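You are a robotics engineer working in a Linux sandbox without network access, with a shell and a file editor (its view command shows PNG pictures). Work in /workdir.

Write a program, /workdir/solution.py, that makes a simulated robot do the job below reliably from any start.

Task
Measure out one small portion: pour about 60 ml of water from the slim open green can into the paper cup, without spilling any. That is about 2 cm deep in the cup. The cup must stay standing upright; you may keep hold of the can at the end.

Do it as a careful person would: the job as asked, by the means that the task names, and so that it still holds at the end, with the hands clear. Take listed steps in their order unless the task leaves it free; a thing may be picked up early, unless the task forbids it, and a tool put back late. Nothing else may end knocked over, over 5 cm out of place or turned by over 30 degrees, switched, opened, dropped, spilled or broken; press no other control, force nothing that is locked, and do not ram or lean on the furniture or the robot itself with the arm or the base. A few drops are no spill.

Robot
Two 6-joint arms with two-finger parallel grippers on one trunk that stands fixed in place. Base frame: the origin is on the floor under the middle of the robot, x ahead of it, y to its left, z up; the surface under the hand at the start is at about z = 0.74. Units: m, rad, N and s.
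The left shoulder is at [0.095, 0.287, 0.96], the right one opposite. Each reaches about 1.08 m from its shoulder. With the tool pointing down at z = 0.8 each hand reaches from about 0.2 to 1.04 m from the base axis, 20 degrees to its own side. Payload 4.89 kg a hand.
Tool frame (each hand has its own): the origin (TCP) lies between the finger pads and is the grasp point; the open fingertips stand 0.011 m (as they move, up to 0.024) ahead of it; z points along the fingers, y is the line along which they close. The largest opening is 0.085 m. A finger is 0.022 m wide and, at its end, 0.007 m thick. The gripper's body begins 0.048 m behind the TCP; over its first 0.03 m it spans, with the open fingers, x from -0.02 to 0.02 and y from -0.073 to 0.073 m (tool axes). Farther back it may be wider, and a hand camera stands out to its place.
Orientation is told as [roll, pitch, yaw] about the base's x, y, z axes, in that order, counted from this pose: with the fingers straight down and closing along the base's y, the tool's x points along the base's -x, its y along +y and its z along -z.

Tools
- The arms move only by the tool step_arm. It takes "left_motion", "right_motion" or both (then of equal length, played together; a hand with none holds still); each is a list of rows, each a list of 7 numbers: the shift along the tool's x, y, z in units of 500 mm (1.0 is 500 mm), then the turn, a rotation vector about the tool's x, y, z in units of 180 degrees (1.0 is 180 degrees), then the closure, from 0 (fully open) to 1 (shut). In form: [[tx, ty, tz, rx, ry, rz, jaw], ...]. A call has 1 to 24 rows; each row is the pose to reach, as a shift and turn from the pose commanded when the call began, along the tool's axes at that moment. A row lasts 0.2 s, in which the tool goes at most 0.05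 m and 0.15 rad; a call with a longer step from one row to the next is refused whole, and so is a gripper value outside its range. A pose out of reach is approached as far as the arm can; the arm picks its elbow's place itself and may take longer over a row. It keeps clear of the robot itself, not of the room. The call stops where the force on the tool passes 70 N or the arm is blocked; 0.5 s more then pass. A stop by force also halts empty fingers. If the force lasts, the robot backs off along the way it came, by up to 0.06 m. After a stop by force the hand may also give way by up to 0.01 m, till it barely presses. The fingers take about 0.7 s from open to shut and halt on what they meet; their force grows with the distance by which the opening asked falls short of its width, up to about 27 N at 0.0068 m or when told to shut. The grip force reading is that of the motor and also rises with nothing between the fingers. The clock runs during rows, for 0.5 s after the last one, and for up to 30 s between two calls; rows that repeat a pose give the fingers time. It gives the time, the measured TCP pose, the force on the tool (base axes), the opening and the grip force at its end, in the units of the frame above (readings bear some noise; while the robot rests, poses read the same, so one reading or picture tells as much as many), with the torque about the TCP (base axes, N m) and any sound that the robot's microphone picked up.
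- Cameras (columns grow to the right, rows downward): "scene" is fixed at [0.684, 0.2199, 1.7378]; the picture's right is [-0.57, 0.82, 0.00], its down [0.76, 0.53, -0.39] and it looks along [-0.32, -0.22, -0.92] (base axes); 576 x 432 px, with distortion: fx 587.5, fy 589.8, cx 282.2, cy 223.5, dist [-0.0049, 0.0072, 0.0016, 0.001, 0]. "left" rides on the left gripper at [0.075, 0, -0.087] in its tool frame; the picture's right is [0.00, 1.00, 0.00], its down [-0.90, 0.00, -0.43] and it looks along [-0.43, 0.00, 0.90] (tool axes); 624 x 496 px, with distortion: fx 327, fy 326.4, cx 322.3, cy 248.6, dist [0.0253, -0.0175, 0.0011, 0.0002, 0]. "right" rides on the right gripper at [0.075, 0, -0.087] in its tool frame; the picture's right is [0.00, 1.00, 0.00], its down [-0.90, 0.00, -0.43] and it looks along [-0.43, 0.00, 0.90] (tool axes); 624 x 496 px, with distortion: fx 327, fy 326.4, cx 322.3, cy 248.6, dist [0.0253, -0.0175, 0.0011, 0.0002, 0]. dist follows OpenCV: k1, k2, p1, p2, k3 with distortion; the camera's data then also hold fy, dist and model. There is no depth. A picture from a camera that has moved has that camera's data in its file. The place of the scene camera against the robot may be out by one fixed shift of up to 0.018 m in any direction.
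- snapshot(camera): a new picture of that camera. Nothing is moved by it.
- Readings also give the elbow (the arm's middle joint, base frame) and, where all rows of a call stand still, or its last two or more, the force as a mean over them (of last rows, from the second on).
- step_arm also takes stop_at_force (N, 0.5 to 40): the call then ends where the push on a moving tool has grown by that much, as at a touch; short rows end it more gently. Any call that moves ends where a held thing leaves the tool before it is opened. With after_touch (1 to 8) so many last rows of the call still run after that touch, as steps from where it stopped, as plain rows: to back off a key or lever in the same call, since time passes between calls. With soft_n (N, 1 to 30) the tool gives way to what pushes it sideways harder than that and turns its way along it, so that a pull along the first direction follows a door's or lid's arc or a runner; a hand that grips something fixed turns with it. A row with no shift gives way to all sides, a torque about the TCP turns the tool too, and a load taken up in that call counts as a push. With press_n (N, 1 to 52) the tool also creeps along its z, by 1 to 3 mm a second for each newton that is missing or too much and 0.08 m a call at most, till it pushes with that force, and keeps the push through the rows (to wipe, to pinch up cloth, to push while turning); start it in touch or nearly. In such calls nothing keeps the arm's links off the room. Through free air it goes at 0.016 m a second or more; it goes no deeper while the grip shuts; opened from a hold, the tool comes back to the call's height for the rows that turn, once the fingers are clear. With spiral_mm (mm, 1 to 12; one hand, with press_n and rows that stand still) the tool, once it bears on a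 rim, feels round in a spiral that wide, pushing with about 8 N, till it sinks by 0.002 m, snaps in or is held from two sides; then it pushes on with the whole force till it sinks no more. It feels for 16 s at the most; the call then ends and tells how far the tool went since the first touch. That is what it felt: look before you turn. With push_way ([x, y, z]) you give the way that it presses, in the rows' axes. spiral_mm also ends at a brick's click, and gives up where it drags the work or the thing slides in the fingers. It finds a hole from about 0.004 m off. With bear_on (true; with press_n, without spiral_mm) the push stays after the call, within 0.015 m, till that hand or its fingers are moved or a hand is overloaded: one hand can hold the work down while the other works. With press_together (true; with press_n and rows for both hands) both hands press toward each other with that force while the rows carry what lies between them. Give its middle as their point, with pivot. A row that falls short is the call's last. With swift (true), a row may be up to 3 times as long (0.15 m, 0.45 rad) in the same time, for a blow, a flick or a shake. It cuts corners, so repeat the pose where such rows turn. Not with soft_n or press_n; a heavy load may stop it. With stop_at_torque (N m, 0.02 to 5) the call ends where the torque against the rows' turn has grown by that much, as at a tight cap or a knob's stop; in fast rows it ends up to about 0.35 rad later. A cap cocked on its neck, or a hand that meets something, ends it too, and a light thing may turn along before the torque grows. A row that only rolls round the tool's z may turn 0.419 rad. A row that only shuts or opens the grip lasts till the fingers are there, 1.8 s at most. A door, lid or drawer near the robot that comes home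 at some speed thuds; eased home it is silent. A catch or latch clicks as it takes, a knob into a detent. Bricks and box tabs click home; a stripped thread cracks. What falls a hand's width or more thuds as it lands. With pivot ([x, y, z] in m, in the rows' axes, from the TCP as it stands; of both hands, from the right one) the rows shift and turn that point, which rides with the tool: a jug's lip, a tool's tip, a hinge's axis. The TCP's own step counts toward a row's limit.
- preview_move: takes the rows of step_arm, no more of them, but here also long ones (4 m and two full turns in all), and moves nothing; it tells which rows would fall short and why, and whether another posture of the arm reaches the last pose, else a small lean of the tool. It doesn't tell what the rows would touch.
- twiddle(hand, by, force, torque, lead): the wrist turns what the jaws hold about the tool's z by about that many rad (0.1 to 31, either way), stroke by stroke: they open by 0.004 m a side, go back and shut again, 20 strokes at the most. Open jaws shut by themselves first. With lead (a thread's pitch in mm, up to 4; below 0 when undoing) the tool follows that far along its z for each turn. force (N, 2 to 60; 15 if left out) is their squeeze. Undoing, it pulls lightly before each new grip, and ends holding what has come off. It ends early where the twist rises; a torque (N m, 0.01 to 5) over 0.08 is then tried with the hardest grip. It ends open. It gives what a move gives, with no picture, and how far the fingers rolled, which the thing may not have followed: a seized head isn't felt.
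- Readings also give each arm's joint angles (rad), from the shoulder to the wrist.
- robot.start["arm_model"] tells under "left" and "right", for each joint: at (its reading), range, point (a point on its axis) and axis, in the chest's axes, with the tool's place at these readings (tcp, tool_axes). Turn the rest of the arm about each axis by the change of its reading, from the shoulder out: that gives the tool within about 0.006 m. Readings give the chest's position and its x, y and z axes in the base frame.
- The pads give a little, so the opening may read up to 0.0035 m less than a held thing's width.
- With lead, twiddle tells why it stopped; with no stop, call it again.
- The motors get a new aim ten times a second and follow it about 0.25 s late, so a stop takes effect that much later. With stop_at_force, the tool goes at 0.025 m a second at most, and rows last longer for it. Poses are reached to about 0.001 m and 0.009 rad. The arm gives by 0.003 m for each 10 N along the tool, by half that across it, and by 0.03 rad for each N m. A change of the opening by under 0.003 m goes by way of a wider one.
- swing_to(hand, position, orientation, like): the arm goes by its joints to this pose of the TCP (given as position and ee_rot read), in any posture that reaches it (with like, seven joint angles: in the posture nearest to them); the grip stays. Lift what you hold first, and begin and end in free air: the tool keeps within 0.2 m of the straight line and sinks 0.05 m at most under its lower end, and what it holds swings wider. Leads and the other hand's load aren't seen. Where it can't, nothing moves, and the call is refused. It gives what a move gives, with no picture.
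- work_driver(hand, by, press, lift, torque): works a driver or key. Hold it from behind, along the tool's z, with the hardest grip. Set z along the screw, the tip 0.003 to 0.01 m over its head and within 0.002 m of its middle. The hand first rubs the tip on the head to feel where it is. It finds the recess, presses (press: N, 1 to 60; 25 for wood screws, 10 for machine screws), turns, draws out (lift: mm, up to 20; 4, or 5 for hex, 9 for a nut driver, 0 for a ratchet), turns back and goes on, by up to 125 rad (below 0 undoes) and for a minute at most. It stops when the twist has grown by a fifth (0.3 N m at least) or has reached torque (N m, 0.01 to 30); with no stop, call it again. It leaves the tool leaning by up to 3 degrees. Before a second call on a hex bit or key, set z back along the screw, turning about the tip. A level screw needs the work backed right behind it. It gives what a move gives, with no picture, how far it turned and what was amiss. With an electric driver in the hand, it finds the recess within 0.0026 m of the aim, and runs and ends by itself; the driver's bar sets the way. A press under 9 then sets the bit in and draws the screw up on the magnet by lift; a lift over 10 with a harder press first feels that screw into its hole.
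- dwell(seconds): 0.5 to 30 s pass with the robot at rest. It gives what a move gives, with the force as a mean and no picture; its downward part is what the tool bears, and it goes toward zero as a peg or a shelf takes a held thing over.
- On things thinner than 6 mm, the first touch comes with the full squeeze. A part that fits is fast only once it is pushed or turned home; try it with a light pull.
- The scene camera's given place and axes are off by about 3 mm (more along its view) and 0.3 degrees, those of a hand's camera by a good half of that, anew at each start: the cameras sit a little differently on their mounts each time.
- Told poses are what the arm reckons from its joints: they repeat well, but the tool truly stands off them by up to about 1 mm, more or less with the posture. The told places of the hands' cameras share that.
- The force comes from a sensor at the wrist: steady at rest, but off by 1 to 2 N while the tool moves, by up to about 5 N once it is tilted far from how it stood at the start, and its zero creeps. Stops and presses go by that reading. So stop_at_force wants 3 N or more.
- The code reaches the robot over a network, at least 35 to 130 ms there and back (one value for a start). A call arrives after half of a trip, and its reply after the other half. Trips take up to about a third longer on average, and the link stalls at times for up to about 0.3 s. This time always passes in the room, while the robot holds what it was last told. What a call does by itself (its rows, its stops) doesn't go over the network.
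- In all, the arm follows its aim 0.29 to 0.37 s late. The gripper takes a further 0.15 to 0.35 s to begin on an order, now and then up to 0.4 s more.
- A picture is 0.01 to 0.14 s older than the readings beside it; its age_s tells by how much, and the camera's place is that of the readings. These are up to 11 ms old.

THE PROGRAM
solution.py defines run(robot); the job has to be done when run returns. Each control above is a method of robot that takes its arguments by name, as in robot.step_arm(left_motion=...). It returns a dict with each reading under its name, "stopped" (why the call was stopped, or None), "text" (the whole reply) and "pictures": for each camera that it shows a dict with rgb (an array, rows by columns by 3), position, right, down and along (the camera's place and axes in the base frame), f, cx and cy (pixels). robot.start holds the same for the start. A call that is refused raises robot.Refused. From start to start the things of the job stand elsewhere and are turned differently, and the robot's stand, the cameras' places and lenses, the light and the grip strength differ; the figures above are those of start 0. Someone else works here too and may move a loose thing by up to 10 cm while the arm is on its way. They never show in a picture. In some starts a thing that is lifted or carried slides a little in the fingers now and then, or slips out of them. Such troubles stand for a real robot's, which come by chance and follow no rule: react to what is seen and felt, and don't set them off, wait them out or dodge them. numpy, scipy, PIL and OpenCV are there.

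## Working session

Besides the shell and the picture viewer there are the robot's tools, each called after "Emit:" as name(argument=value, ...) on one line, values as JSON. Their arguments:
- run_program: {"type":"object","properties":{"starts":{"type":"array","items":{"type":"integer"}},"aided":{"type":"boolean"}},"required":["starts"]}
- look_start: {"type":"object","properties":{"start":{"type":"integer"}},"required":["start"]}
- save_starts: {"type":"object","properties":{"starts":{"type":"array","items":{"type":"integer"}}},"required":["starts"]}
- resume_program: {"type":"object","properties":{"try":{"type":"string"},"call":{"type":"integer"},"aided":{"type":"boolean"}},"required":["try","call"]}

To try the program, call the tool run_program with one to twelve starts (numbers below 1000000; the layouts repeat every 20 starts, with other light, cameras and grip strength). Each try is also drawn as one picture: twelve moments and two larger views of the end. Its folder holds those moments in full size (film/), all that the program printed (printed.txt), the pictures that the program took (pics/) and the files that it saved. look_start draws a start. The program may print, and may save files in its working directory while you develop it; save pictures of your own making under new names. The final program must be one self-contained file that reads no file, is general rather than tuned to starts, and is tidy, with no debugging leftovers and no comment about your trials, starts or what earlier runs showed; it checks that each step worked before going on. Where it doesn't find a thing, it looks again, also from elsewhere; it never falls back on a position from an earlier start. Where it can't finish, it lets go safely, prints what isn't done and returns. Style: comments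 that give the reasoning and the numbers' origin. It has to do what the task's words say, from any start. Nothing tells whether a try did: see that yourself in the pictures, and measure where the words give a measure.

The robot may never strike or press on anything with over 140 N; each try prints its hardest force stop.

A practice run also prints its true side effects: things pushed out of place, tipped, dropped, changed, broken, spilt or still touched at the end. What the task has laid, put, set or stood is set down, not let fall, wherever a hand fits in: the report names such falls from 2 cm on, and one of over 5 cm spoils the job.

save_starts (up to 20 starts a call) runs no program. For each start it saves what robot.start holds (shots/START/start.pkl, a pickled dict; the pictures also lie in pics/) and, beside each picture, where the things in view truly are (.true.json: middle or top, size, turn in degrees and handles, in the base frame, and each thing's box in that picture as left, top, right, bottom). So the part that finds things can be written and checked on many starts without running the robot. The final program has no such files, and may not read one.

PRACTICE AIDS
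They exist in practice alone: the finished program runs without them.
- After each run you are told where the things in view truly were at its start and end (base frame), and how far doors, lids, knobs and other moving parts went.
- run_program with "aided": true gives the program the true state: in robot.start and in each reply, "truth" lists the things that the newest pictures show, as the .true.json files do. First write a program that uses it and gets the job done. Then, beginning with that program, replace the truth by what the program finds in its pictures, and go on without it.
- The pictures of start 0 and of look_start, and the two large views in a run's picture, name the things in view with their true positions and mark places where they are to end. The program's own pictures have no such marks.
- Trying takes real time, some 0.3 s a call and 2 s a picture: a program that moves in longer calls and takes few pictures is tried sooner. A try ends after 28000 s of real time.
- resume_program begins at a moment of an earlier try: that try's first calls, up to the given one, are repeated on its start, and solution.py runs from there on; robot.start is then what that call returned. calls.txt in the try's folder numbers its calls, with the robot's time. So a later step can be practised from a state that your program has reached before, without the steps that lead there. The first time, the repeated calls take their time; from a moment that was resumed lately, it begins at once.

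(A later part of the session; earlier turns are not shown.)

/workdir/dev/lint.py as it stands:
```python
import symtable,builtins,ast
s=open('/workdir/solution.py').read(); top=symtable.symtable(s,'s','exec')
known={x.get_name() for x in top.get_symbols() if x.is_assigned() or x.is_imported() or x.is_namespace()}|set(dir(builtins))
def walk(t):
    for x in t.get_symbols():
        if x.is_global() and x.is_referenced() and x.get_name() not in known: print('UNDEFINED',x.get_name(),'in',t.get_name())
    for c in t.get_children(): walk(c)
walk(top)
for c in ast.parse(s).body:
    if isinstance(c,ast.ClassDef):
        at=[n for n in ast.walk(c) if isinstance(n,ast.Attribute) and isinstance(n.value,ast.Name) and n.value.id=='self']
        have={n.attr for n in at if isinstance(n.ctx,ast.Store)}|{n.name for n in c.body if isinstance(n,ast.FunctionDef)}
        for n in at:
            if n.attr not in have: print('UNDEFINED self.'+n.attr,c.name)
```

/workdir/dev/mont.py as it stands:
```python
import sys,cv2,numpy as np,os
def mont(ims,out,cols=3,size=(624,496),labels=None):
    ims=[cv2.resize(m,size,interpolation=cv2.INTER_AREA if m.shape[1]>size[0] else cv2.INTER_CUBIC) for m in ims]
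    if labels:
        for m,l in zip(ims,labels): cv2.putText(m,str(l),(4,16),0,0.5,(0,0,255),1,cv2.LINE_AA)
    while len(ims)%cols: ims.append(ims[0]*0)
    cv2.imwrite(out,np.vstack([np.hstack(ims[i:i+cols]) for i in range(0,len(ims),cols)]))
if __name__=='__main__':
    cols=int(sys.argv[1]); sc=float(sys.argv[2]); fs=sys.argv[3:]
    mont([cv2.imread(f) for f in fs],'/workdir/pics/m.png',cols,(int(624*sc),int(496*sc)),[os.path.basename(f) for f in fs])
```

View /workdir/pics/m.png

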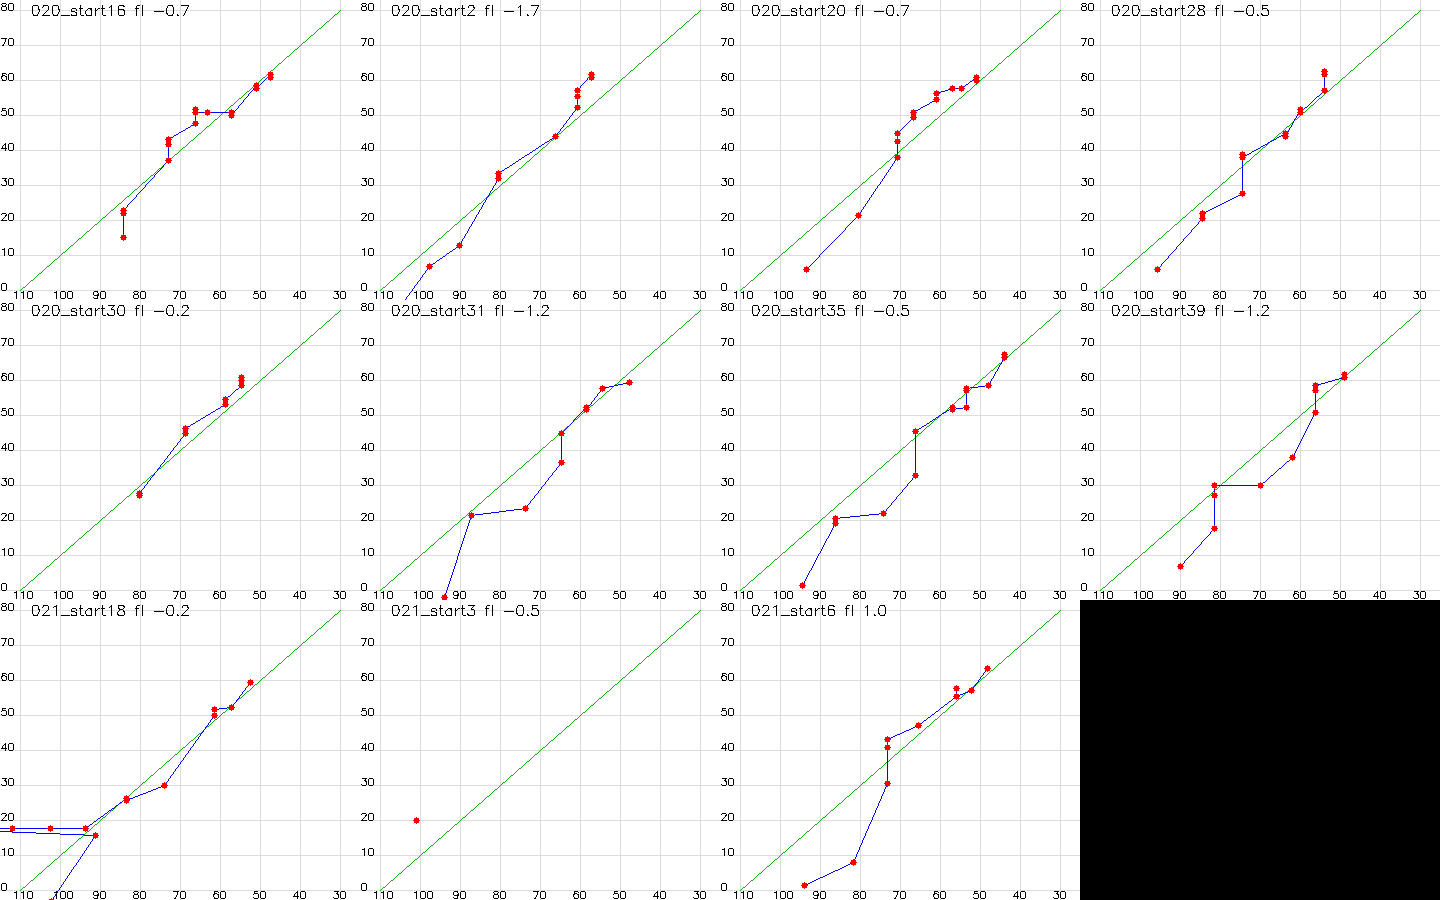

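```bash
cd /workdir/dev && cat build.sh && cat p1_head.py p2_see.py
```

```text
#!/bin/bash
cd /workdir/dev; cat p1_head.py p2_see.py p3_act.py "$@" > ../solution.py; python3 -m py_compile ../solution.py; rm -rf ../__pycache__; wc -l ../solution.py
python3 /workdir/dev/lint.py
"""Pour about 60 ml of water from the slim green can into the paper cup.

The right hand takes the can from the side, weighs it to know at which tilt it will begin
to run, and rolls it over the cup in small steps. After each step the left camera reads the
depth off the cup's far wall, and the right camera checks that the can has not slid.
Can and cup are found by fitting their shapes to the pictures.
Lengths are in metres, angles in radians and volumes in millilitres.
"""
import contextlib
import functools

import cv2
import numpy as np
from scipy import ndimage
from scipy.spatial.transform import Rotation

DEG = np.pi / 180
UP = np.array([0.0, 0.0, 1.0])

# From the description of the robot.
DESK = 0.74
TOOL_DOWN = np.diag([-1.0, 1.0, -1.0])      # tool axes at roll = pitch = yaw = 0
CAMERA = np.array([0.075, 0.0, -0.087])     # hand camera in the tool frame
OPENING, MOST_ROWS = 0.085, 24
# Outer edge of a finger round the can, in the tool frame: tip, pad's end, knuckle, body.
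LOWER_FINGER = np.array([[0.011, -0.035, 0.02], [0.011, -0.035, -0.019], [0.014, -0.058, -0.035],
                         [0.02, -0.073, -0.048], [0.02, -0.073, -0.078]])

# The can, measured in rectified pictures. Heights count from its foot.
CAN_HEIGHT, CAN_RADIUS, LID_RADIUS = 0.155, 0.028, 0.0265
DARK_BAND_TOP, PAINT_TOP, GREEN_RING = 0.038, 0.1355, 0.1465
HOLE_OFFSET, HOLE_EDGE = 0.0145, 0.024      # from the lid's middle to the hole's middle and end
EMPTY_CAN = 14                              # grams, as usual for aluminium

# The cup, measured likewise: a cone with a raised floor and an orange sleeve.
CUP_HEIGHT, RIM_RADIUS, MOUTH_RADIUS = 0.111, 0.045, 0.0425
FLOOR_HEIGHT, FLOOR_RADIUS, FOOT_RADIUS = 0.006, 0.029, 0.03
BLUE_BAND, ORANGE_BAND, WHITE_BAND = 0.055, 0.079, 0.1
FLARE = (MOUTH_RADIUS - FLOOR_RADIUS) / (CUP_HEIGHT - FLOOR_HEIGHT)

# The portion. A step of under 3 ml (0.3 degrees) is finer than the arm can set, and a
# shortfall of under 6 ml (2 mm of depth) is not worth a second pour.
PORTION, LEAST_STEP, SHORTFALL = 60, 3, 6
SETTLING = 4.0                              # seconds for a step to trickle out and come to rest
ATTEMPTS = 12                               # each slip or moved thing costs one
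NUDGE = 0.12                                # a thing may be moved by 0.1 m; the rest is for error

# Least scores, set between those of the thing itself and those of anything else on the desk.
CAN_LIKENESS, CLOSE_CAN_LIKENESS = 0.33, 0.48
CUP_LIKENESS, CLOSE_CUP_LIKENESS = 0.55, 0.45

# The can is held at half its height, where the wrist clears the desk. The fingers are asked
# for 7 mm less than its width: the pads take up half of that, the rest gives half of the
# full squeeze, which would crush an open can.
GRIP_HEIGHT, GRIP_PITCH, GRIP_OPENING = 0.08, 5 * DEG, 2 * CAN_RADIUS - 0.007
HELD_LID = (CAN_HEIGHT - GRIP_HEIGHT) * np.array([np.cos(GRIP_PITCH), 0, -np.sin(GRIP_PITCH)])
LIFT = 0.04                                 # low, yet over flat things such as a keyboard
STEADY, GENTLE, TRICKLE = 0.4, 0.125, 0.04  # paces with water, as shares of the empty hand's

# The right arm works to the front left, in line with its forearm, with its wrist flipped so
# that the camera rides on top. The left hand keeps above the bottles on the desk.
HEADING, HEADINGS = 38 * DEG, np.arange(6, 91, 2) * DEG
READY = np.array([0.55, -0.17, 1.05])
WRIST_FLIPPED = [0.0, 0.1, 0.0, 1.8, -0.4, -1.0, -0.4]      # joints at READY, by the arm's model
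WATCH_HEIGHT = 0.24
LOOKOUTS = np.array([[0.45, 0.4, 1.15], [0.3, 0.15, 1.15], [0.55, 0.15, 1.15]])


# ---------------------------------------------------------------- geometry

def turn(vector):
    return Rotation.from_rotvec(vector).as_matrix()


def level(azimuth):
    """Horizontal unit vectors."""
    return np.stack([np.cos(azimuth), np.sin(azimuth), np.zeros_like(azimuth)], -1)


def azimuth_of(vector):
    return np.arctan2(vector[1], vector[0])


def unit(vectors):
    return vectors / (np.linalg.norm(vectors, axis=-1, keepdims=True) + 1e-12)


def wrap(angle):
    return (angle + np.pi) % (2 * np.pi) - np.pi


def on_desk(xy):
    xy = np.asarray(xy, float)[..., :2]
    return np.concatenate([xy, np.full_like(xy[..., :1], DESK)], -1)


def grid(middle, reach, step):
    axes = [m + s * np.arange(-round(r / s), round(r / s) + 1)
            for m, r, s in np.broadcast(middle, reach, step)]
    return np.stack(np.meshgrid(*axes, indexing="ij"), -1).reshape(-1, len(axes))


def peaks(points, scores, count, apart):
    """The best-scoring points that lie at least `apart` from each other."""
    scores, found = scores.copy(), []
    while len(found) < count and np.isfinite(scores.max()):
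        found.append(points[scores.argmax()])
        scores[np.linalg.norm(points - found[-1], axis=1) < apart] = -np.inf
    return found


def in_batches(score, points, blur):
    return np.concatenate([score(points[i:i + 2000], blur) for i in range(0, len(points), 2000)])


def best_fit(score, middle, reach, step, count=3):
    """Maximise score(candidates, blur): on a grid with blurred pictures, then sharply
    uphill from the grid's best peaks. Gives the best candidate and its score."""
    step = np.broadcast_to(step, np.shape(middle))
    points = grid(middle, reach, step)
    fits = []
    for point in peaks(points / step, in_batches(score, points, 2.0), count, 2.5):
        point = point * step
        for finer in (step / 2, step / 4, step / 10):
            for _ in range(6):
                near = grid(point, 2 * finer, finer)
                scores = score(near, 0.0)
                if scores.max() <= scores[len(near) // 2]:
                    break
                point = near[scores.argmax()]
        fits.append((point, float(scores.max())))
    return max(fits, key=lambda fit: fit[1])


# ---------------------------------------------------------------- pictures

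class View:
    """One picture, with maps of edges and colours that can be read at points in space."""

    def __init__(self, picture):
        self.picture = picture
        self.eye = np.array(picture["position"], float)
        self.axes = np.array([picture[k] for k in ("right", "down", "along")], float).T
        # In logarithms, brightness and colour cast are offsets; the 12 tames dark grain.
        self.log = np.log(np.asarray(picture["rgb"], np.float32) + 12)
        soft = cv2.GaussianBlur(self.log, (0, 0), 0.8)
        # The brighter half of every view is mostly the pale desk: it serves as white.
        light = soft.mean(-1)
        soft = soft - np.median(soft[light >= np.median(light)], axis=0)
        red, green, blue = cv2.split(soft)
        dx, dy = (cv2.Sobel(soft, cv2.CV_32F, *way, scale=1 / 8) for way in ((1, 0), (0, 1)))
        xx, yy, xy = (dx * dx).mean(-1), (dy * dy).mean(-1), (dx * dy).mean(-1)
        # Edge direction as a doubled angle. Its strength levels off from 2 % a pixel on,
        # so that a white rim on a pale desk counts nearly as much as a black keyboard.
        size = np.sqrt(xx + yy) + 1e-6
        self.maps = {"edge": np.dstack([xx - yy, 2 * xy]) / (size * (size + 0.02))[..., None],
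                     "light": soft.mean(-1), "green": green - np.maximum(red, blue),
                     "not red": green - red, "orange": red - blue, "seen": np.ones_like(red)}

    def project(self, points):
        local = (points - self.eye) @ self.axes
        depth = np.maximum(local[..., 2], 1e-3)
        x, y = local[..., 0] / depth, local[..., 1] / depth
        k1, k2, p1, p2, k3 = self.picture.get("dist", [0] * 5)
        r2 = np.minimum(x * x + y * y, 2.0)     # the lens model holds only inside the picture
        radial = 1 + r2 * (k1 + r2 * (k2 + r2 * k3))
        u = x * radial + 2 * p1 * x * y + p2 * (r2 + 2 * x * x)
        v = y * radial + p1 * (r2 + 2 * y * y) + 2 * p2 * x * y
        f = self.picture["f"]
        return np.stack([f * u + self.picture["cx"],
                         self.picture.get("fy", f) * v + self.picture["cy"]], -1)

    @staticmethod
    def pick(image, pixels):
        """Values of an image at pixels (..., n, 2); zero outside of it."""
        rows = pixels.reshape(-1, pixels.shape[-2], 2).astype(np.float32)
        values = cv2.remap(image, rows, None, cv2.INTER_LINEAR)
        return values.reshape(pixels.shape[:-1] + image.shape[2:])

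    def layer(self, name, blur):
        if blur and (name, blur) not in self.maps:
            self.maps[name, blur] = cv2.GaussianBlur(self.maps[name], (0, 0), blur)
        return self.maps[name, blur] if blur else self.maps[name]

    def read(self, name, points, blur=0.0):
        return self.pick(self.layer(name, blur), self.project(points))

    def edge(self, curves, blur):
        """How well edges follow each curve (..., n, 3): 1 along it, -1 across it."""
        pixels = self.project(curves)
        x, y = np.moveaxis(unit(np.gradient(pixels, axis=-2)), -1, 0)
        field = self.pick(self.layer("edge", blur), pixels)
        return -(field[..., 0] * (x * x - y * y) + field[..., 1] * 2 * x * y).mean(-1)


class Round:
    """Candidate poses of a round thing, for tracing curves on it as a camera sees it."""

    NEAR = np.linspace(-65, 65, 14) * DEG       # angle 0 faces the camera
    FULL = np.linspace(-180, 180, 48, endpoint=False) * DEG

    def __init__(self, view, feet, axes=UP):
        self.feet, self.axes = feet[:, None], np.broadcast_to(axes, feet.shape)[:, None]
        across = np.cross(self.axes, view.eye - self.feet)
        self.distance = np.linalg.norm(across, axis=-1)
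        self.across = unit(across)
        self.facing = np.cross(self.across, self.axes)

    def curve(self, height, radius, angle):
        height, radius, angle = (np.asarray(a)[..., None] for a in (height, radius, angle))
        return (self.feet + height * self.axes
                + radius * (np.cos(angle) * self.facing + np.sin(angle) * self.across))

    def outline(self, heights, radius):
        angle = np.arccos(np.minimum(radius / (self.distance + 1e-9), 1))
        return [self.curve(heights, radius, side * angle) for side in (-1, 1)]


def share(values, full):
    """Mean of values, each counted from -1 to 1, so that no single glint decides."""
    return np.clip(values / full, -1, 1).mean(-1)


def can_score(view, feet, blur, axes=UP, close=False):
    """Likeness to the can, up to about 1. From close by, the hand hides its lower half."""
    can = Round(view, feet, axes)

    def hue(height):
        return view.read("not red", can.curve(height, CAN_RADIUS, can.NEAR), blur)

    heights = np.linspace(0.095 if close else 0.02, 0.135, 14)
    sides = np.mean([view.edge(side, blur) for side in can.outline(heights, CAN_RADIUS)], 0)
    rim = view.edge(can.curve(CAN_HEIGHT, LID_RADIUS, can.FULL), blur)
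    paint_ends = share(hue(PAINT_TOP - 0.0015) - hue(PAINT_TOP + 0.0015), 0.12)
    if close:
        ring = hue(GREEN_RING) - np.maximum(hue(GREEN_RING - 0.003), hue(GREEN_RING + 0.003))
        return (2 * rim + sides + paint_ends + share(ring, 0.12)) / 5
    body = can.curve(heights, CAN_RADIUS, np.resize([-0.6, 0.0, 0.6], len(heights)))
    paint = share(view.read("green", body, blur) - 0.03, 0.06)
    band = view.edge(can.curve(DARK_BAND_TOP, CAN_RADIUS, can.NEAR), blur)
    return (2 * rim + sides + paint_ends + band + 2 * paint) / 7


def cup_score(view, feet, blur, close=False):
    """Likeness to the cup seen from above: a round rim, pale inside, darker deep down."""
    cup = Round(view, feet)

    def light(radius, angles):
        return view.read("light", cup.curve(CUP_HEIGHT, radius, angles))

    def hue(height):
        return view.read("orange", cup.curve(height, FOOT_RADIUS + FLARE * height, cup.NEAR / 3))

    rim = view.edge(cup.curve(CUP_HEIGHT, RIM_RADIUS, cup.FULL), blur)
    inside = light(MOUTH_RADIUS, cup.FULL)
    pale = share(inside + 0.5, 0.3)
    deep = view.read("light", cup.curve(0.02, FLOOR_RADIUS, np.pi + cup.NEAR))
    shade = share(np.median(inside, axis=-1, keepdims=True) - deep, 0.25)
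    if not close:
        return (4 * rim + pale + shade) / 6
    # From close by the rolled rim shows two edges 3 mm apart; the white ridge between them
    # tells which is which. The sleeve still shows when glare washes out the rim.
    ridge = light(0.044, cup.NEAR) - np.maximum(light(0.041, cup.NEAR), light(0.047, cup.NEAR))
    sleeve = hue(ORANGE_BAND) - np.maximum(hue(BLUE_BAND), hue(WHITE_BAND))
    return (4 * rim + pale + shade + share(ridge, 0.3) + 2 * share(sleeve, 0.15)) / 9


def rim_in_sight(view, foot):
    """Whether the rim shows all round as pale as the desk, give or take a quarter."""
    cup = Round(view, foot[None])
    ring = cup.curve(CUP_HEIGHT, RIM_RADIUS - np.array([[0], [0.001], [0.002]]), cup.FULL)
    return np.percentile(view.read("light", ring).max(0), 5) > -0.25


def likely_places(views, score, least):
    """The three best matches within the arms' reach, over all of these views, best first."""
    points = on_desk(grid([0.55, 0.0], [0.42, 0.6], 0.005))
    found = []
    for view in views:
        pixels = view.project(points + 0.1 * UP)
        seen = points[np.all((pixels > 0) & (pixels < view.log.shape[1::-1]), axis=1)]
        if not len(seen):
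            continue
        rough = in_batches(functools.partial(score, view), seen, 1.5)
        found += [fit_standing(view, score, peak, 0.005) for peak in peaks(seen, rough, 5, 0.04)]
    found = [fit for fit in found if fit[1] >= least]
    if not found:
        return []
    feet, scores = map(np.array, zip(*found))
    return peaks(feet, scores, 3, 0.06)


def fit_standing(view, score, near, reach, **options):
    """Foot and score of an upright thing within `reach` of a place."""
    xy, value = best_fit(lambda points, blur: score(view, on_desk(points), blur, **options),
                         near[:2], reach, 0.0025)
    return on_desk(xy), value


def fit_at_hand(view, hand, near, reach):
    """Tool-frame place and score of the lid of a can that is in or just before the fingers.
    Height is fitted too: this close, the camera mount's error of 2 mm is many pixels."""
    def score(fits, blur):
        pitch = fits[:, 3]              # between flat pads the can may lean one way only
        upward = np.column_stack([np.cos(pitch), 0 * pitch, -np.sin(pitch)]) @ hand.axes.T
        feet = hand.position + fits[:, :3] @ hand.axes.T - CAN_HEIGHT * upward
        # A lean toward the camera hardly shows, so a slight cost settles ties.
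        return can_score(view, feet, blur, upward, close=True) - 3 * (pitch - GRIP_PITCH) ** 2

    fit, value = best_fit(score, [*near, GRIP_PITCH], [*reach, 0],
                          [0.001, 0.002, 0.002, 3 * DEG], count=5)
    return fit[:3], value


def bare_desk(views, points):
    """Which points of the desk's plane show in any view as the pale, colourless desk."""
    return np.any([(view.read("light", points) > -0.5) & (view.read("seen", points) == 1)
                   & (np.abs(view.read("orange", points)) < 0.2) for view in views], axis=0)


def hole_darkness(view, foot):
    """For each whole degree of azimuth, the share of black in a hole-sized patch of the lid."""
    patch = grid([0.0, 0.0, 0.0], [0.009, 0.009, 0.0], 0.001)
    patch = patch[np.linalg.norm(patch, axis=1) < 0.009]
    lid = foot + (CAN_HEIGHT - 0.004) * UP      # the lid lies 4 mm under the rim
    light = view.read("light", lid + HOLE_OFFSET * level(np.arange(360) * DEG)[:, None] + patch)
    darkest, metal = np.percentile(light, [3, 60])
    black = light < min(darkest + 0.25 * (metal - darkest), metal - 0.25)
    return ndimage.gaussian_filter1d(black.mean(-1), 10, mode="wrap")


# ---------------------------------------------------------------- water

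DEPTHS = np.arange(-0.008, 0.046, 0.00025)      # from under the cup's floor to over two portions


def volume_at(depth):
    radius = FLOOR_RADIUS + FLARE * depth
    return 1e6 * np.pi * depth * (FLOOR_RADIUS ** 2 + FLOOR_RADIUS * radius + radius ** 2) / 3


def far_wall(view, foot):
    """The inside of the cup's far wall, unrolled: DEPTHS by azimuth by log colour."""
    cup = Round(view, np.tile(foot, (len(DEPTHS), 1)))
    wall = cup.curve(FLOOR_HEIGHT + DEPTHS[:, None], FLOOR_RADIUS + FLARE * DEPTHS[:, None],
                     np.pi + np.arange(-50, 51) * DEG)
    return view.pick(view.log, view.project(wall))


def floor_line(wall):
    """Where the empty cup's floor meets its wall: the true zero of DEPTHS."""
    slope = np.abs(ndimage.gaussian_filter(wall.mean(-1), (2, 3), order=(1, 0))).mean(1)
    return DEPTHS[np.argmax(slope * (np.abs(DEPTHS) < 0.004))]


def water_line(wall, dry_wall):
    """Depth and size of the sharpest step in tint: water makes the wall bluer. The median
    along the wall ignores drops, and the step ignores changes of exposure."""
    change = wall - dry_wall
    tint = np.median(change[..., 2] - change[..., 0], axis=1)
    width = 6                                   # rows; 1.5 mm of depth is about one pixel
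    step = -ndimage.gaussian_filter1d(tint, width, order=1) * width * np.sqrt(2 * np.pi)
    return DEPTHS[step.argmax()], step.max()
```

```bash
cd /workdir/dev && cat p3_act.py
```

```text
def tilt_for(room):
    """The tilt at which the can just holds `room` ml, with the water up to the hole's edge."""
    radius, length = CAN_RADIUS - 0.0005, CAN_HEIGHT - 0.007     # less wall, lid and base
    tilts = np.arange(0, 90, 0.25) * DEG
    across, width = np.linspace(-radius, radius, 201, retstep=True)
    wet = np.clip(length - (HOLE_EDGE - across) * np.tan(tilts)[:, None], 0, length)
    held = 1e6 * wet @ (2 * np.sqrt(radius ** 2 - across ** 2) * width)
    return float(np.interp(-room, -held, tilts))


# ---------------------------------------------------------------- poses

def sideways(heading, pitch=GRIP_PITCH):
    """Tool axes with the fingers along `heading`, dipped by `pitch`, and the camera on top."""
    z = np.cos(pitch) * level(heading) - np.sin(pitch) * UP
    y = level(heading - np.pi / 2)
    return np.column_stack([np.cross(y, z), y, z])


def lid_pose(can, heading):
    """The right camera 0.22 m over the lid and a little short of it, to see the wall too."""
    axes = sideways(heading, 35 * DEG)
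    return can + (CAN_HEIGHT + 0.225) * UP - 0.11 * level(heading) - axes @ CAMERA, axes


def watch_pose(cup, azimuth, spin):
    """The left camera looking into the cup from `azimuth`, spun about its line of sight.

    A slant stretches the depth scale on the far wall; at 24 degrees the near rim still
    leaves the foot of that wall in sight. Aiming 5.5 degrees off the tool's z keeps the
    fingers out of the way.
    """
    slant, off_axis = 24 * DEG, 5.5 * DEG
    sight = -np.sin(slant) * level(azimuth) - np.cos(slant) * UP
    axes = (turn(spin * sight) @ turn((azimuth + np.pi) * UP)
            @ turn([0, off_axis - slant, 0]) @ TOOL_DOWN)
    fingertips = (np.array([[0, -0.05, 0.011], [0, 0.05, 0.011]]) - CAMERA) @ axes.T
    rise = WATCH_HEIGHT - fingertips[:, 2].min() - CUP_HEIGHT / 2
    return cup + CUP_HEIGHT / 2 * UP - sight * rise / np.cos(slant) - axes @ CAMERA, axes


def upright_pose(foot, heading, lid):
    """The hand holding the can upright on `foot`. `lid` is the lid's middle in the tool frame."""
    axes = sideways(heading)
    return foot + CAN_HEIGHT * UP - axes @ lid, axes


def pour_pose(cup, heading, lid, tilt):
    """The hand rolled to its left by `tilt`, with the can's lip as low over the cup as
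    the can and the lower finger allow."""
    axes = turn(-tilt * level(heading)) @ sideways(heading)
    lip = lid - [0, LID_RADIUS, 0]
    # A trickle may run ahead of the lip or cling and fall behind it, so the lip belongs near
    # the cup's middle. It stays back where a steep or a short-held can brings the finger close.
    short = np.interp(tilt, [60 * DEG, 75 * DEG], [0.02, 0.005]) + max(0.0, 0.07 - lid[0])
    position = cup + CUP_HEIGHT * UP - short * level(heading + np.pi / 2) - axes @ lip
    corners = np.vstack([lip, lip - [CAN_HEIGHT, 0, 0], LOWER_FINGER])
    underside = np.linspace(corners[:-1], corners[1:], 80).reshape(-1, 3) @ axes.T + position - cup
    # 12 mm of air over the rim; from 4 mm outside of it, the limit falls away steeply.
    outside = np.maximum(np.linalg.norm(underside[:, :2], axis=1) - RIM_RADIUS - 0.004, 0)
    return position + np.max(CUP_HEIGHT + 0.012 - 6 * outside - underside[:, 2]) * UP, axes


def clears_stand(position, axes):
    """Whether the wrist, 0.2 m behind the TCP, keeps 6 cm from the robot's stand (x < 0.16)."""
    return (position - 0.2 * axes[:, 2])[0] > 0.22


def beside(cup, heading):
    """Where the can starts to roll. The lower finger swings toward the cup as it does, so
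    this is 0.1 m short of where the hand pours."""
    return cup - 0.19 * level(heading + np.pi / 2)


def route(start, end, bow):
    """Stages of up to 5 cm from start to end, on a curve that bows to the left by `bow`."""
    parts = np.linspace(0, 1, int(np.linalg.norm(end - start) / 0.05) + 2)[1:, None]
    aside = np.cross(UP, unit(end - start))
    return start + parts * (end - start) + bow * np.sin(np.pi * parts) * aside


# ---------------------------------------------------------------- the robot

class Unfinished(Exception):
    """The job cannot go on; the text says why."""


class Slipped(Exception):
    """The can has slid too far in the fingers to pour with, or has left them."""


class CupMoved(Exception):
    """The cup no longer stands where the pour was aimed."""


class Hand:
    """One arm. `position` and `axes` are its commanded pose, from which rows count."""

    def __init__(self, robot, name):
        self.robot, self.name, self.opening = robot, name, OPENING
        self.position, self.axes = self.measure(robot.start)

    def measure(self, reply):
        self.width = reply[f"{self.name}_grip_width"]
        axes = Rotation.from_euler("xyz", reply[f"{self.name}_ee_rot"]).as_matrix() @ TOOL_DOWN
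        return np.array(reply[f"{self.name}_position"], float), axes

    def way_to(self, position, axes):
        return position - self.position, Rotation.from_matrix(axes @ self.axes.T).as_rotvec()

    def motion(self, ways):
        closure = 1 - self.opening / OPENING
        rows = [[*(shift @ self.axes / 0.5), *(spin @ self.axes / np.pi), closure]
                for shift, spin in ways]
        return {f"{self.name}_motion": np.array(rows).tolist()}

    def reaches(self, *poses):
        reply = self.robot.preview_move(**self.motion(self.way_to(*pose) for pose in poses))
        return "short" not in reply["text"]

    def arrive(self, reply, position, axes, may_touch=False):
        """Check a call's end. Poses are reached to 1 mm and 0.5 degrees: three times that
        calls for a new origin, ten times that is a fault."""
        self.position, self.axes = position, axes
        measured = self.measure(reply)
        shift, spin = self.way_to(*measured)
        miss = max(np.linalg.norm(shift) / 0.001, np.linalg.norm(spin) / (0.5 * DEG))
        if reply["stopped"] or miss > 3:
            self.position, self.axes = measured
        if reply["stopped"] and self.opening < OPENING and not self.holds_can():
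            raise Slipped
        if reply["stopped"] and not may_touch:
            raise Unfinished(f"the {self.name} arm was stopped ({reply['stopped']})")
        if not reply["stopped"] and miss > 10:
            raise Unfinished(f"the {self.name} arm did not get where it was sent")

    def move(self, position, axes=None, pace=1.0, **options):
        """Go straight to a pose; pace 1 is 80 % of the longest row. True if ended by a touch."""
        axes = self.axes if axes is None else axes
        while True:
            shift, spin = self.way_to(position, axes)
            count = int(max(np.linalg.norm(shift) / 0.04, np.linalg.norm(spin) / 0.12) / pace) + 1
            ways = np.linspace(0, (shift, spin), count + 1)[1:MOST_ROWS + 1]
            reply = self.robot.step_arm(**self.motion(ways), **options)
            shift, spin = ways[-1]
            self.arrive(reply, self.position + shift, turn(spin) @ self.axes,
                        may_touch="stop_at_force" in options)
            if reply["stopped"] or count <= MOST_ROWS:
                return bool(reply["stopped"])

    def swing(self, position, axes, joints):
        angles = Rotation.from_matrix(axes @ TOOL_DOWN).as_euler("xyz")
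        reply = self.robot.swing_to(hand=self.name, position=position.tolist(),
                                    orientation=angles.tolist(), like=joints)
        self.arrive(reply, position, axes)

    def grip(self, opening):
        self.opening = opening
        self.move(self.position)

    def holds_can(self):
        """The can halts the fingers; the pads let them read up to 3.5 mm under its width."""
        return self.opening < OPENING and abs(self.width - 2 * CAN_RADIUS) < 0.005

    def load(self):
        """Grams on the level hand, plus an offset. The force alone is too coarse for that,
        but the torque about the sensor, 0.14 m behind the TCP, is good to some 10 g."""
        grams = []
        for _ in range(4):
            reply = self.robot.dwell(seconds=0.5)
            torque = (np.array(reply[f"{self.name}_wrist_torque"])
                      + np.cross(0.14 * self.axes[:, 2], reply[f"{self.name}_wrist_force"]))
            grams.append(-torque @ self.axes[:, 1] / 0.14 / 9.81e-3)
        return float(np.mean(grams))


# ---------------------------------------------------------------- the job

class Job:
    def __init__(self, robot):
        self.robot = robot
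        self.left, self.right = Hand(robot, "left"), Hand(robot, "right")
        self.overviews = [View(picture) for picture in robot.start["pictures"].values()]
        self.can = self.cup = None      # their feet, where they last stood
        self.hole = None                # azimuth of the standing can's hole
        self.lid = HELD_LID             # middle of the held can's lid, in the tool frame
        self.heading = None             # of the right hand's fingers while it pours
        self.watching = False           # whether the left camera is over the cup
        self.way_in = []                # poses passed on the way over the cup
        self.dry_wall = None
        self.water = None               # ml in can and cup together
        self.poured, self.seen = 0.0, False     # ml in the cup; whether the camera saw them

    def look(self, camera):
        return View(self.robot.snapshot(camera=camera)["pictures"][camera])

    def do(self):
        self.left.move(LOOKOUTS[0], TOOL_DOWN)
        # Flipping the wrist takes the hand 0.23 m off the straight line, more than a swing
        # may; with the first 50 degrees done beforehand it is 0.14 m.
        self.right.move(READY, turn([50 * DEG, 0, 0]) @ TOOL_DOWN)
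        self.right.swing(READY, sideways(HEADING, 35 * DEG), WRIST_FLIPPED)
        self.overviews.append(self.look("right"))
        for _ in range(ATTEMPTS):
            try:
                self.attempt()
            except Slipped:
                print("The can slid in the fingers; standing it down.")
                self.put_down()
            if self.poured >= PORTION - SHORTFALL:
                self.left.move(LOOKOUTS[0], TOOL_DOWN)
                return
        raise Unfinished(f"{ATTEMPTS} attempts were not enough")

    def attempt(self):
        """Go on from wherever the job stands."""
        self.find_cup()
        if not self.right.holds_can():
            self.take_can()
            self.find_cup()             # a search for the can takes the left hand away
        try:
            self.pour()
        except CupMoved:
            print("The cup has moved; looking for it again.")
            # It may now be anywhere near. With 10 cm more, the can's foot clears it.
            self.watching = False
            self.left.move(self.left.position + 0.1 * UP)
            self.withdraw(rise=0.1)

    # ------------------------------------------------------------ finding

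    def places(self, score, least, last_seen):
        """Places worth a close look: the last known one, then what the lookouts show."""
        yield from likely_places(self.overviews, score, least) if last_seen is None else [last_seen]
        for lookout in LOOKOUTS:
            self.watching = False
            self.left.move(lookout, TOOL_DOWN)
            views = [self.look(camera) for camera in ("scene", "left", "right")]
            yield from likely_places(views, score, least)

    def find_can(self):
        if not any(map(self.inspect_can, self.places(can_score, CAN_LIKENESS, self.can))):
            raise Unfinished("no open can was found standing on the desk")

    def find_cup(self):
        if self.watching:
            return
        if not any(map(self.watch_cup, self.places(cup_score, CUP_LIKENESS, self.cup))):
            raise Unfinished("no cup was found standing where both hands can get at it")
        self.watching = True

    def inspect_can(self, place):
        """Look down on the lid for the can's place and its hole, if need be from other sides."""
        for heading in HEADING + np.array([0, -15, 15]) * DEG:
            pose = lid_pose(place, heading)
            if not self.right.reaches(pose):
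                continue
            self.right.move(*pose)
            view = self.look("right")
            foot, score = fit_standing(view, can_score, place, NUDGE)
            if score < CAN_LIKENESS:
                continue
            darkness = hole_darkness(view, foot)
            # The hole blackens a third of its patch or more, the tab's shadows under a tenth.
            if np.linalg.norm(foot - place) < 0.03 and darkness.max() > 0.2:
                self.can, self.hole = foot, darkness.argmax() * DEG
                return True
            place = foot
        return False

    def watch_cup(self, place, follows=2):
        """Centre the left camera on the cup, if possible facing the side that the can comes
        from: the wall under the can is then in sight, and the hands are farthest apart."""
        heading = self.pour_heading(place)
        if heading is None:
            return False
        for azimuth in heading + np.array([90, 60, 120, 30, 0]) * DEG:
            poses = (watch_pose(place, azimuth, spin * DEG) for spin in (0, -45, 45, -90, 90))
            ways = ([(position + 0.05 * UP, axes), (position, axes)] for position, axes in poses)
            way = next((way for way in ways if self.left.reaches(*way)), None)
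            if way is None:
                continue
            for pose in way:
                self.left.move(*pose)
            view = self.look("left")
            foot, score = fit_standing(view, cup_score, place, NUDGE, close=True)
            if score < CLOSE_CUP_LIKENESS:
                continue
            if np.linalg.norm(foot - place) > 0.025:
                return follows > 0 and self.watch_cup(foot, follows - 1)
            # Close to the left shoulder, the arm itself can get into the line of sight.
            if rim_in_sight(view, foot):
                self.cup, self.heading = foot, heading
                return True
        return False

    # ------------------------------------------------------------ planning

    def clutter(self, feet, margin):
        """Share of the desk under a can, and `margin` round it, that is not known to be bare."""
        disc = grid([0.0, 0.0, 0.0], [1.0, 1.0, 0.0], 0.2)
        points = feet[:, None] + (CAN_RADIUS + margin) * disc[np.linalg.norm(disc, axis=1) <= 1]
        bare = bare_desk(self.overviews, points)
        if self.can is not None:        # the can hid the desk that it stood on
            bare |= np.linalg.norm(points - self.can, axis=-1) < CAN_RADIUS + 0.005
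        return 1 - bare.mean(-1)

    def pour_heading(self, cup):
        """The heading nearest to the usual one that rolls the can over bare desk, not over
        the keyboard or the floor. A tenth of clutter weighs as much as 30 degrees."""
        cost = self.clutter(beside(cup, HEADINGS), 0.015) + 0.2 * np.abs(HEADINGS - HEADING)
        for heading in HEADINGS[np.argsort(cost)]:
            poses = [upright_pose(beside(cup, heading) + LIFT * UP, heading, HELD_LID),
                     pour_pose(cup, heading, HELD_LID, 90 * DEG)]
            if clears_stand(*poses[1]) and self.right.reaches(*poses):
                return heading
        return None

    def grip_headings(self):
        """Headings on which the hand (0.073 m to each side) and the wrist pass the cup by 2 cm."""
        arm = self.can - np.linspace(0.05, 0.3, 26)[:, None, None] * level(HEADINGS)
        free = np.linalg.norm(arm - self.cup, axis=-1).min(0) > 0.073 + RIM_RADIUS + 0.02
        free &= [clears_stand(self.can, sideways(heading)) for heading in HEADINGS]
        if not free.any():
            raise Unfinished("there is no free way to the can")
        return HEADINGS[free]

    # ------------------------------------------------------------ the can

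    def reach_for_can(self, heading):
        """Come down behind the can and put the fingers round it, with a look after each
        stage. False if it is over 1 cm from its place: the open fingers leave 14 mm a side."""
        ahead = level(heading)
        # The first stage clears the can's top; the dip keeps its foot in the picture.
        for height in (CAN_HEIGHT + 0.06, GRIP_HEIGHT + 0.06):
            self.right.move(self.can + height * UP - 0.09 * ahead, sideways(heading, 15 * DEG))
            foot, score = fit_standing(self.look("right"), can_score, self.can, 0.01)
            if score < CAN_LIKENESS or np.linalg.norm(foot - self.can) > 0.01:
                return False
            self.can = foot
        # The last stage goes 3 mm past the can's axis, as the pads hold best toward the palm.
        for back in (0.09, 0.045, -0.003):
            self.right.move(self.can + GRIP_HEIGHT * UP - back * ahead, sideways(heading), pace=0.5)
            expected = (self.can + CAN_HEIGHT * UP - self.right.position) @ self.right.axes
            view = self.look("right")
            lid, score = fit_at_hand(view, self.right, expected, [0.004, 0.006, 0.008])
            if score < CLOSE_CAN_LIKENESS or np.linalg.norm(lid - expected) > 0.01:
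                return False
            self.can = on_desk(self.right.position + self.right.axes @ lid)
        self.lid = lid
        return True

    def take_can(self):
        """End with the can lifted, weighed, and its hole to the hand's left."""
        for _ in range(ATTEMPTS):
            self.find_can()
            headings = self.grip_headings()
            errors = wrap(self.hole - np.pi / 2 - headings)
            heading, error = min(zip(headings, errors), key=lambda pair: abs(pair[1]))
            if self.reach_for_can(heading):
                empty_hand = self.right.load()
                self.right.grip(GRIP_OPENING)
            if not self.right.holds_can():
                self.let_go()
                continue
            # Up and a little back, away from whatever stands behind the can.
            self.carry(self.right.position + LIFT * UP - 0.015 * level(heading), pace=GENTLE)
            # Up to 15 degrees off, the hole's edge is within 1 mm of its lowest.
            if abs(error) < 15 * DEG:
                in_can = self.right.load() - empty_hand - EMPTY_CAN
                self.water = max(self.poured + in_can, PORTION)
                return
            # No free heading suits the hole: stand the can down turned, and take it anew.
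            turned = headings[np.abs(headings - (HEADING - error)).argmin()]
            self.carry(*upright_pose(self.foot(), turned, self.lid))
            self.put_down()
        raise Unfinished("the can could not be taken with its hole to the side")

    def foot(self):
        """Of the can while it is held upright."""
        return self.right.position + self.right.axes @ self.lid - CAN_HEIGHT * UP

    def sees_held_can(self):
        """Measure where the can sits in the fingers: near where it sat, else anywhere."""
        view = self.look("right")
        for near, reach in (self.lid, [0.008, 0.002, 0.008]), ([0.045, 0, 0], [0.04, 0.002, 0.024]):
            lid, score = fit_at_hand(view, self.right, near, reach)
            if score >= CLOSE_CAN_LIKENESS:
                if np.linalg.norm(lid - self.lid) > 0.003:      # less is the fit's own scatter
                    self.lid = lid
                return True
        return False

    def check_grip(self):
        if not (self.right.holds_can() and self.sees_held_can()):
            raise Slipped
        # With under 60 mm of can beyond the fingers, they would crowd the cup's rim. The
        # pads end 19 mm ahead of the TCP: half-way there, little is left to hold by.
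        above, _, ahead = self.lid
        if above < 0.06 or ahead + above * np.tan(GRIP_PITCH) > 0.009:
            raise Slipped

    def carry(self, position, axes=None, pace=STEADY):
        self.right.move(position, axes, pace)
        self.check_grip()

    def withdraw(self, rise=0.0):
        """Retrace the way in: tilt back over the cup, leave it, and turn the can upright."""
        way, self.way_in = self.way_in, []
        for position, axes in way[::-1] or [(self.right.position, self.right.axes)]:
            self.right.move(position + rise * UP, axes, STEADY)

    def stand_can(self):
        """Lower it onto the nearest bare desk, by touch: a poor grip is not for carrying."""
        here = on_desk(self.foot())
        spots = on_desk(grid(here[:2], 0.15, 0.005))
        # Leave room for the fingers to open, and to come back, beside the cup.
        spots = spots[np.linalg.norm(spots - self.cup, axis=1) > 0.16]
        spot = spots[np.argmin(np.linalg.norm(spots - here, axis=1) + self.clutter(spots, 0.003))]
        if np.linalg.norm(spot - here) > 0.001:
            self.right.move(self.right.position + 0.01 * UP, pace=GENTLE)
            self.right.move(self.right.position + spot - here, pace=GENTLE)
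        # Aim 1 cm too low; 5 N stands well out of the sensor's 2 N of error. A weak grip
        # may give way before that, but the can's foot is then seen to stay on the desk.
        too_low = on_desk(self.right.position) + (GRIP_HEIGHT - 0.01) * UP
        touched = self.right.move(too_low, pace=GENTLE, stop_at_force=5)
        if not (touched or self.sees_held_can() and self.foot()[2] > DESK - 0.005):
            raise Unfinished("the can met no desk to stand on")

    def put_down(self):
        with contextlib.suppress(Slipped):      # a can that has left the fingers is down already
            self.withdraw()
            if self.right.holds_can():
                self.stand_can()
        self.can = on_desk(self.foot())
        self.let_go()

    def let_go(self):
        """Open, and rise with the palm drawn off the can until the fingers clear its top."""
        self.right.grip(OPENING)
        away = on_desk(self.right.position - 0.02 * self.right.axes[:, 2])
        self.right.move(away + max(CAN_HEIGHT + 0.06, self.right.position[2] - DESK) * UP)

    # ------------------------------------------------------------ pouring

    def check_cup(self):
        """See that the cup stands where it stood, and give its far wall."""
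        view = self.look("left")
        foot, score = fit_standing(view, cup_score, self.cup, 0.02, close=True)
        if score < CLOSE_CUP_LIKENESS or np.linalg.norm(foot - self.cup) > 0.005:
            raise CupMoved
        return far_wall(view, self.cup)

    def gauge(self, expected):
        """Read how much is in the cup. `expected` follows from the can's weight and tilt,
        and stands in as long as no water line shows."""
        depth, step = water_line(self.check_cup(), self.dry_wall)
        volume = volume_at(depth - floor_line(self.dry_wall))
        # Grain and shade make steps of up to 2 %. Under 10 ml the line merges with the floor's.
        self.seen = step > 0.03 and volume > 10
        self.poured = volume if self.seen else max(expected, self.poured)

    def bring_over_cup(self):
        """Carry the can low over bare desk, with a look at grip and cup after each stage."""
        start, height = on_desk(self.foot()), max(self.foot()[2] - DESK, LIFT)
        end = beside(self.cup, self.heading)
        routes = [route(start, end, bow) for bow in (0, 0.025, -0.025, 0.05, -0.05)]
        feet = min(routes, key=lambda feet: self.clutter(feet, 0.015).sum())
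        headings = np.linspace(azimuth_of(self.right.axes[:, 2]), self.heading, len(feet) + 1)
        for foot, heading in zip(feet, headings[1:]):
            self.check_cup()
            self.carry(*upright_pose(foot + height * UP, heading, self.lid))
        # With 150 ml of room to spare, no slosh reaches the hole before it is over the cup.
        tilt = tilt_for(self.water - self.poured + 150)
        position, axes = pour_pose(self.cup, self.heading, self.lid, tilt)
        for pose in (upright_pose(end + LIFT * UP, self.heading, self.lid),
                     (position + 0.09 * unit(end - self.cup), axes), (position, axes)):
            self.check_cup()
            self.way_in.append(pose)
            self.carry(*pose)

    def tilt_to(self, room, pace):
        self.carry(*pour_pose(self.cup, self.heading, self.lid, tilt_for(room)), pace=pace)

    def pour(self):
        """Tilt in steps, each counted by how much less the can then has room for."""
        self.bring_over_cup()
        wall = self.check_cup()
        if self.dry_wall is None:
            self.dry_wall = wall
        room = self.water - self.poured + 50            # five times the weighing's error
        self.tilt_to(room, GENTLE)
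        totals, running = [], False
        while self.poured < PORTION - LEAST_STEP:
            if not running:
                # Water cannot be taken back, so a step frees half of what the can has yet to
                # give; 10 ml, a degree of tilt, still leaves as a trickle.
                room -= np.clip((PORTION + room - self.water) / 2, LEAST_STEP, 10)
                if room < 0:
                    raise Unfinished("the can has run dry")
                self.tilt_to(room, TRICKLE)
            self.robot.dwell(seconds=SETTLING if self.poured else SETTLING / 4)
            before = self.poured
            self.gauge(self.water - room)
            running = self.seen and self.poured > before + LEAST_STEP
            if running:
                # The can is full to the hole, which tells more than any weighing. The water
                # line trails the tilt, so the highest sum counts.
                totals.append(self.poured + room)
                self.water = max(totals)
        self.withdraw()
        self.gauge(self.poured)
        self.check_grip()

    def give_up(self):
        """Leave the can standing and the hand clear of it, as far as that can be done."""
        try:
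            if self.right.opening < OPENING:
                self.put_down()
            else:
                self.let_go()
        except (Unfinished, self.robot.Refused) as trouble:
            print(f"The right hand could not be cleared: {trouble}.")


def run(robot):
    job = Job(robot)
    try:
        job.do()
    except (Unfinished, robot.Refused) as trouble:
        print(f"Not done: about {job.poured:.0f} of {PORTION} ml are poured, and {trouble}.")
        job.give_up()
        return
    measure = "the water line" if job.seen else "weight and tilt alone; no water line was seen"
    print(f"Poured about {job.poured:.0f} ml, going by {measure}.")
```

```bash
cd /workdir; ls; ls -d */022_start46 2>/dev/null; find . -maxdepth 3 -name "022_start46*" | head; cat dev/lib.py; cat dev/t_far.py
```

```text
dev
pics
runs
shots
solution.py
start0
survey.py
runs/022_start46
./runs/022_start46
exec(open('/workdir/dev/p1_head.py').read()+open('/workdir/dev/p2_see.py').read()+open('/workdir/dev/p3_act.py').read())
import pickle,json,time,sys,glob,re,os
from mont import mont
np.set_printoptions(precision=3,suppress=True,linewidth=170)
def P(f):
    d=json.load(open(f[:-4]+'.json')); d['rgb']=cv2.imread(f)[...,::-1].copy(); return d
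def V(f): return View(P(f))
def pics(run,cam): return sorted(glob.glob(f'/workdir/runs/{run}/pics/*_{cam}.png'))
CAMAX=np.array([[0,1,0],[-.9026,0,-.4305],[-.4305,0,.9026]]).T
def tool(v):
    a=v.axes@CAMAX.T; return v.eye-a@CAMERA,a
from lib import *
from multiprocessing import Pool
def one(s):
    d=pickle.load(open(f'../shots/{s}/start.pkl','rb'))
    T={}
    for f in glob.glob(f'../shots/{s}/pics/*.true.json'):
        j=json.load(open(f))
        for x in (j['things'] if isinstance(j,dict) else j): T[x['name']]=x
    out='%2d'%s
    for name,sc in (('paper cup',cup_score),('open slim can',can_score)):
      t=on_desk(T[name]['centre'])
      for gain in (1,1.4):
        pos=[];neg=[]
        for cam,p in d['pictures'].items():
            p=dict(p); p['rgb']=np.clip(np.asarray(p['rgb'])*float(gain),0,255); v=View(p)
            pl=likely_places([v],sc,0.1); ss=[float(sc(v,q[None],0)[0]) for q in pl]
            pos.append(max([x for q,x in zip(pl,ss) if np.linalg.norm(q-t)<.04]+[0])); neg.append(max([x for q,x in zip(pl,ss) if np.linalg.norm(q-t)>=.04]+[0]))
        out+=' | '+' '.join('%2.0f'%(x*100) for x in pos)+' neg %2.0f'%(max(neg)*100)+('!' if max(neg)>max(pos) else ' ')
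    return out
print('\n'.join(Pool(2).map(one,range(40))))
```

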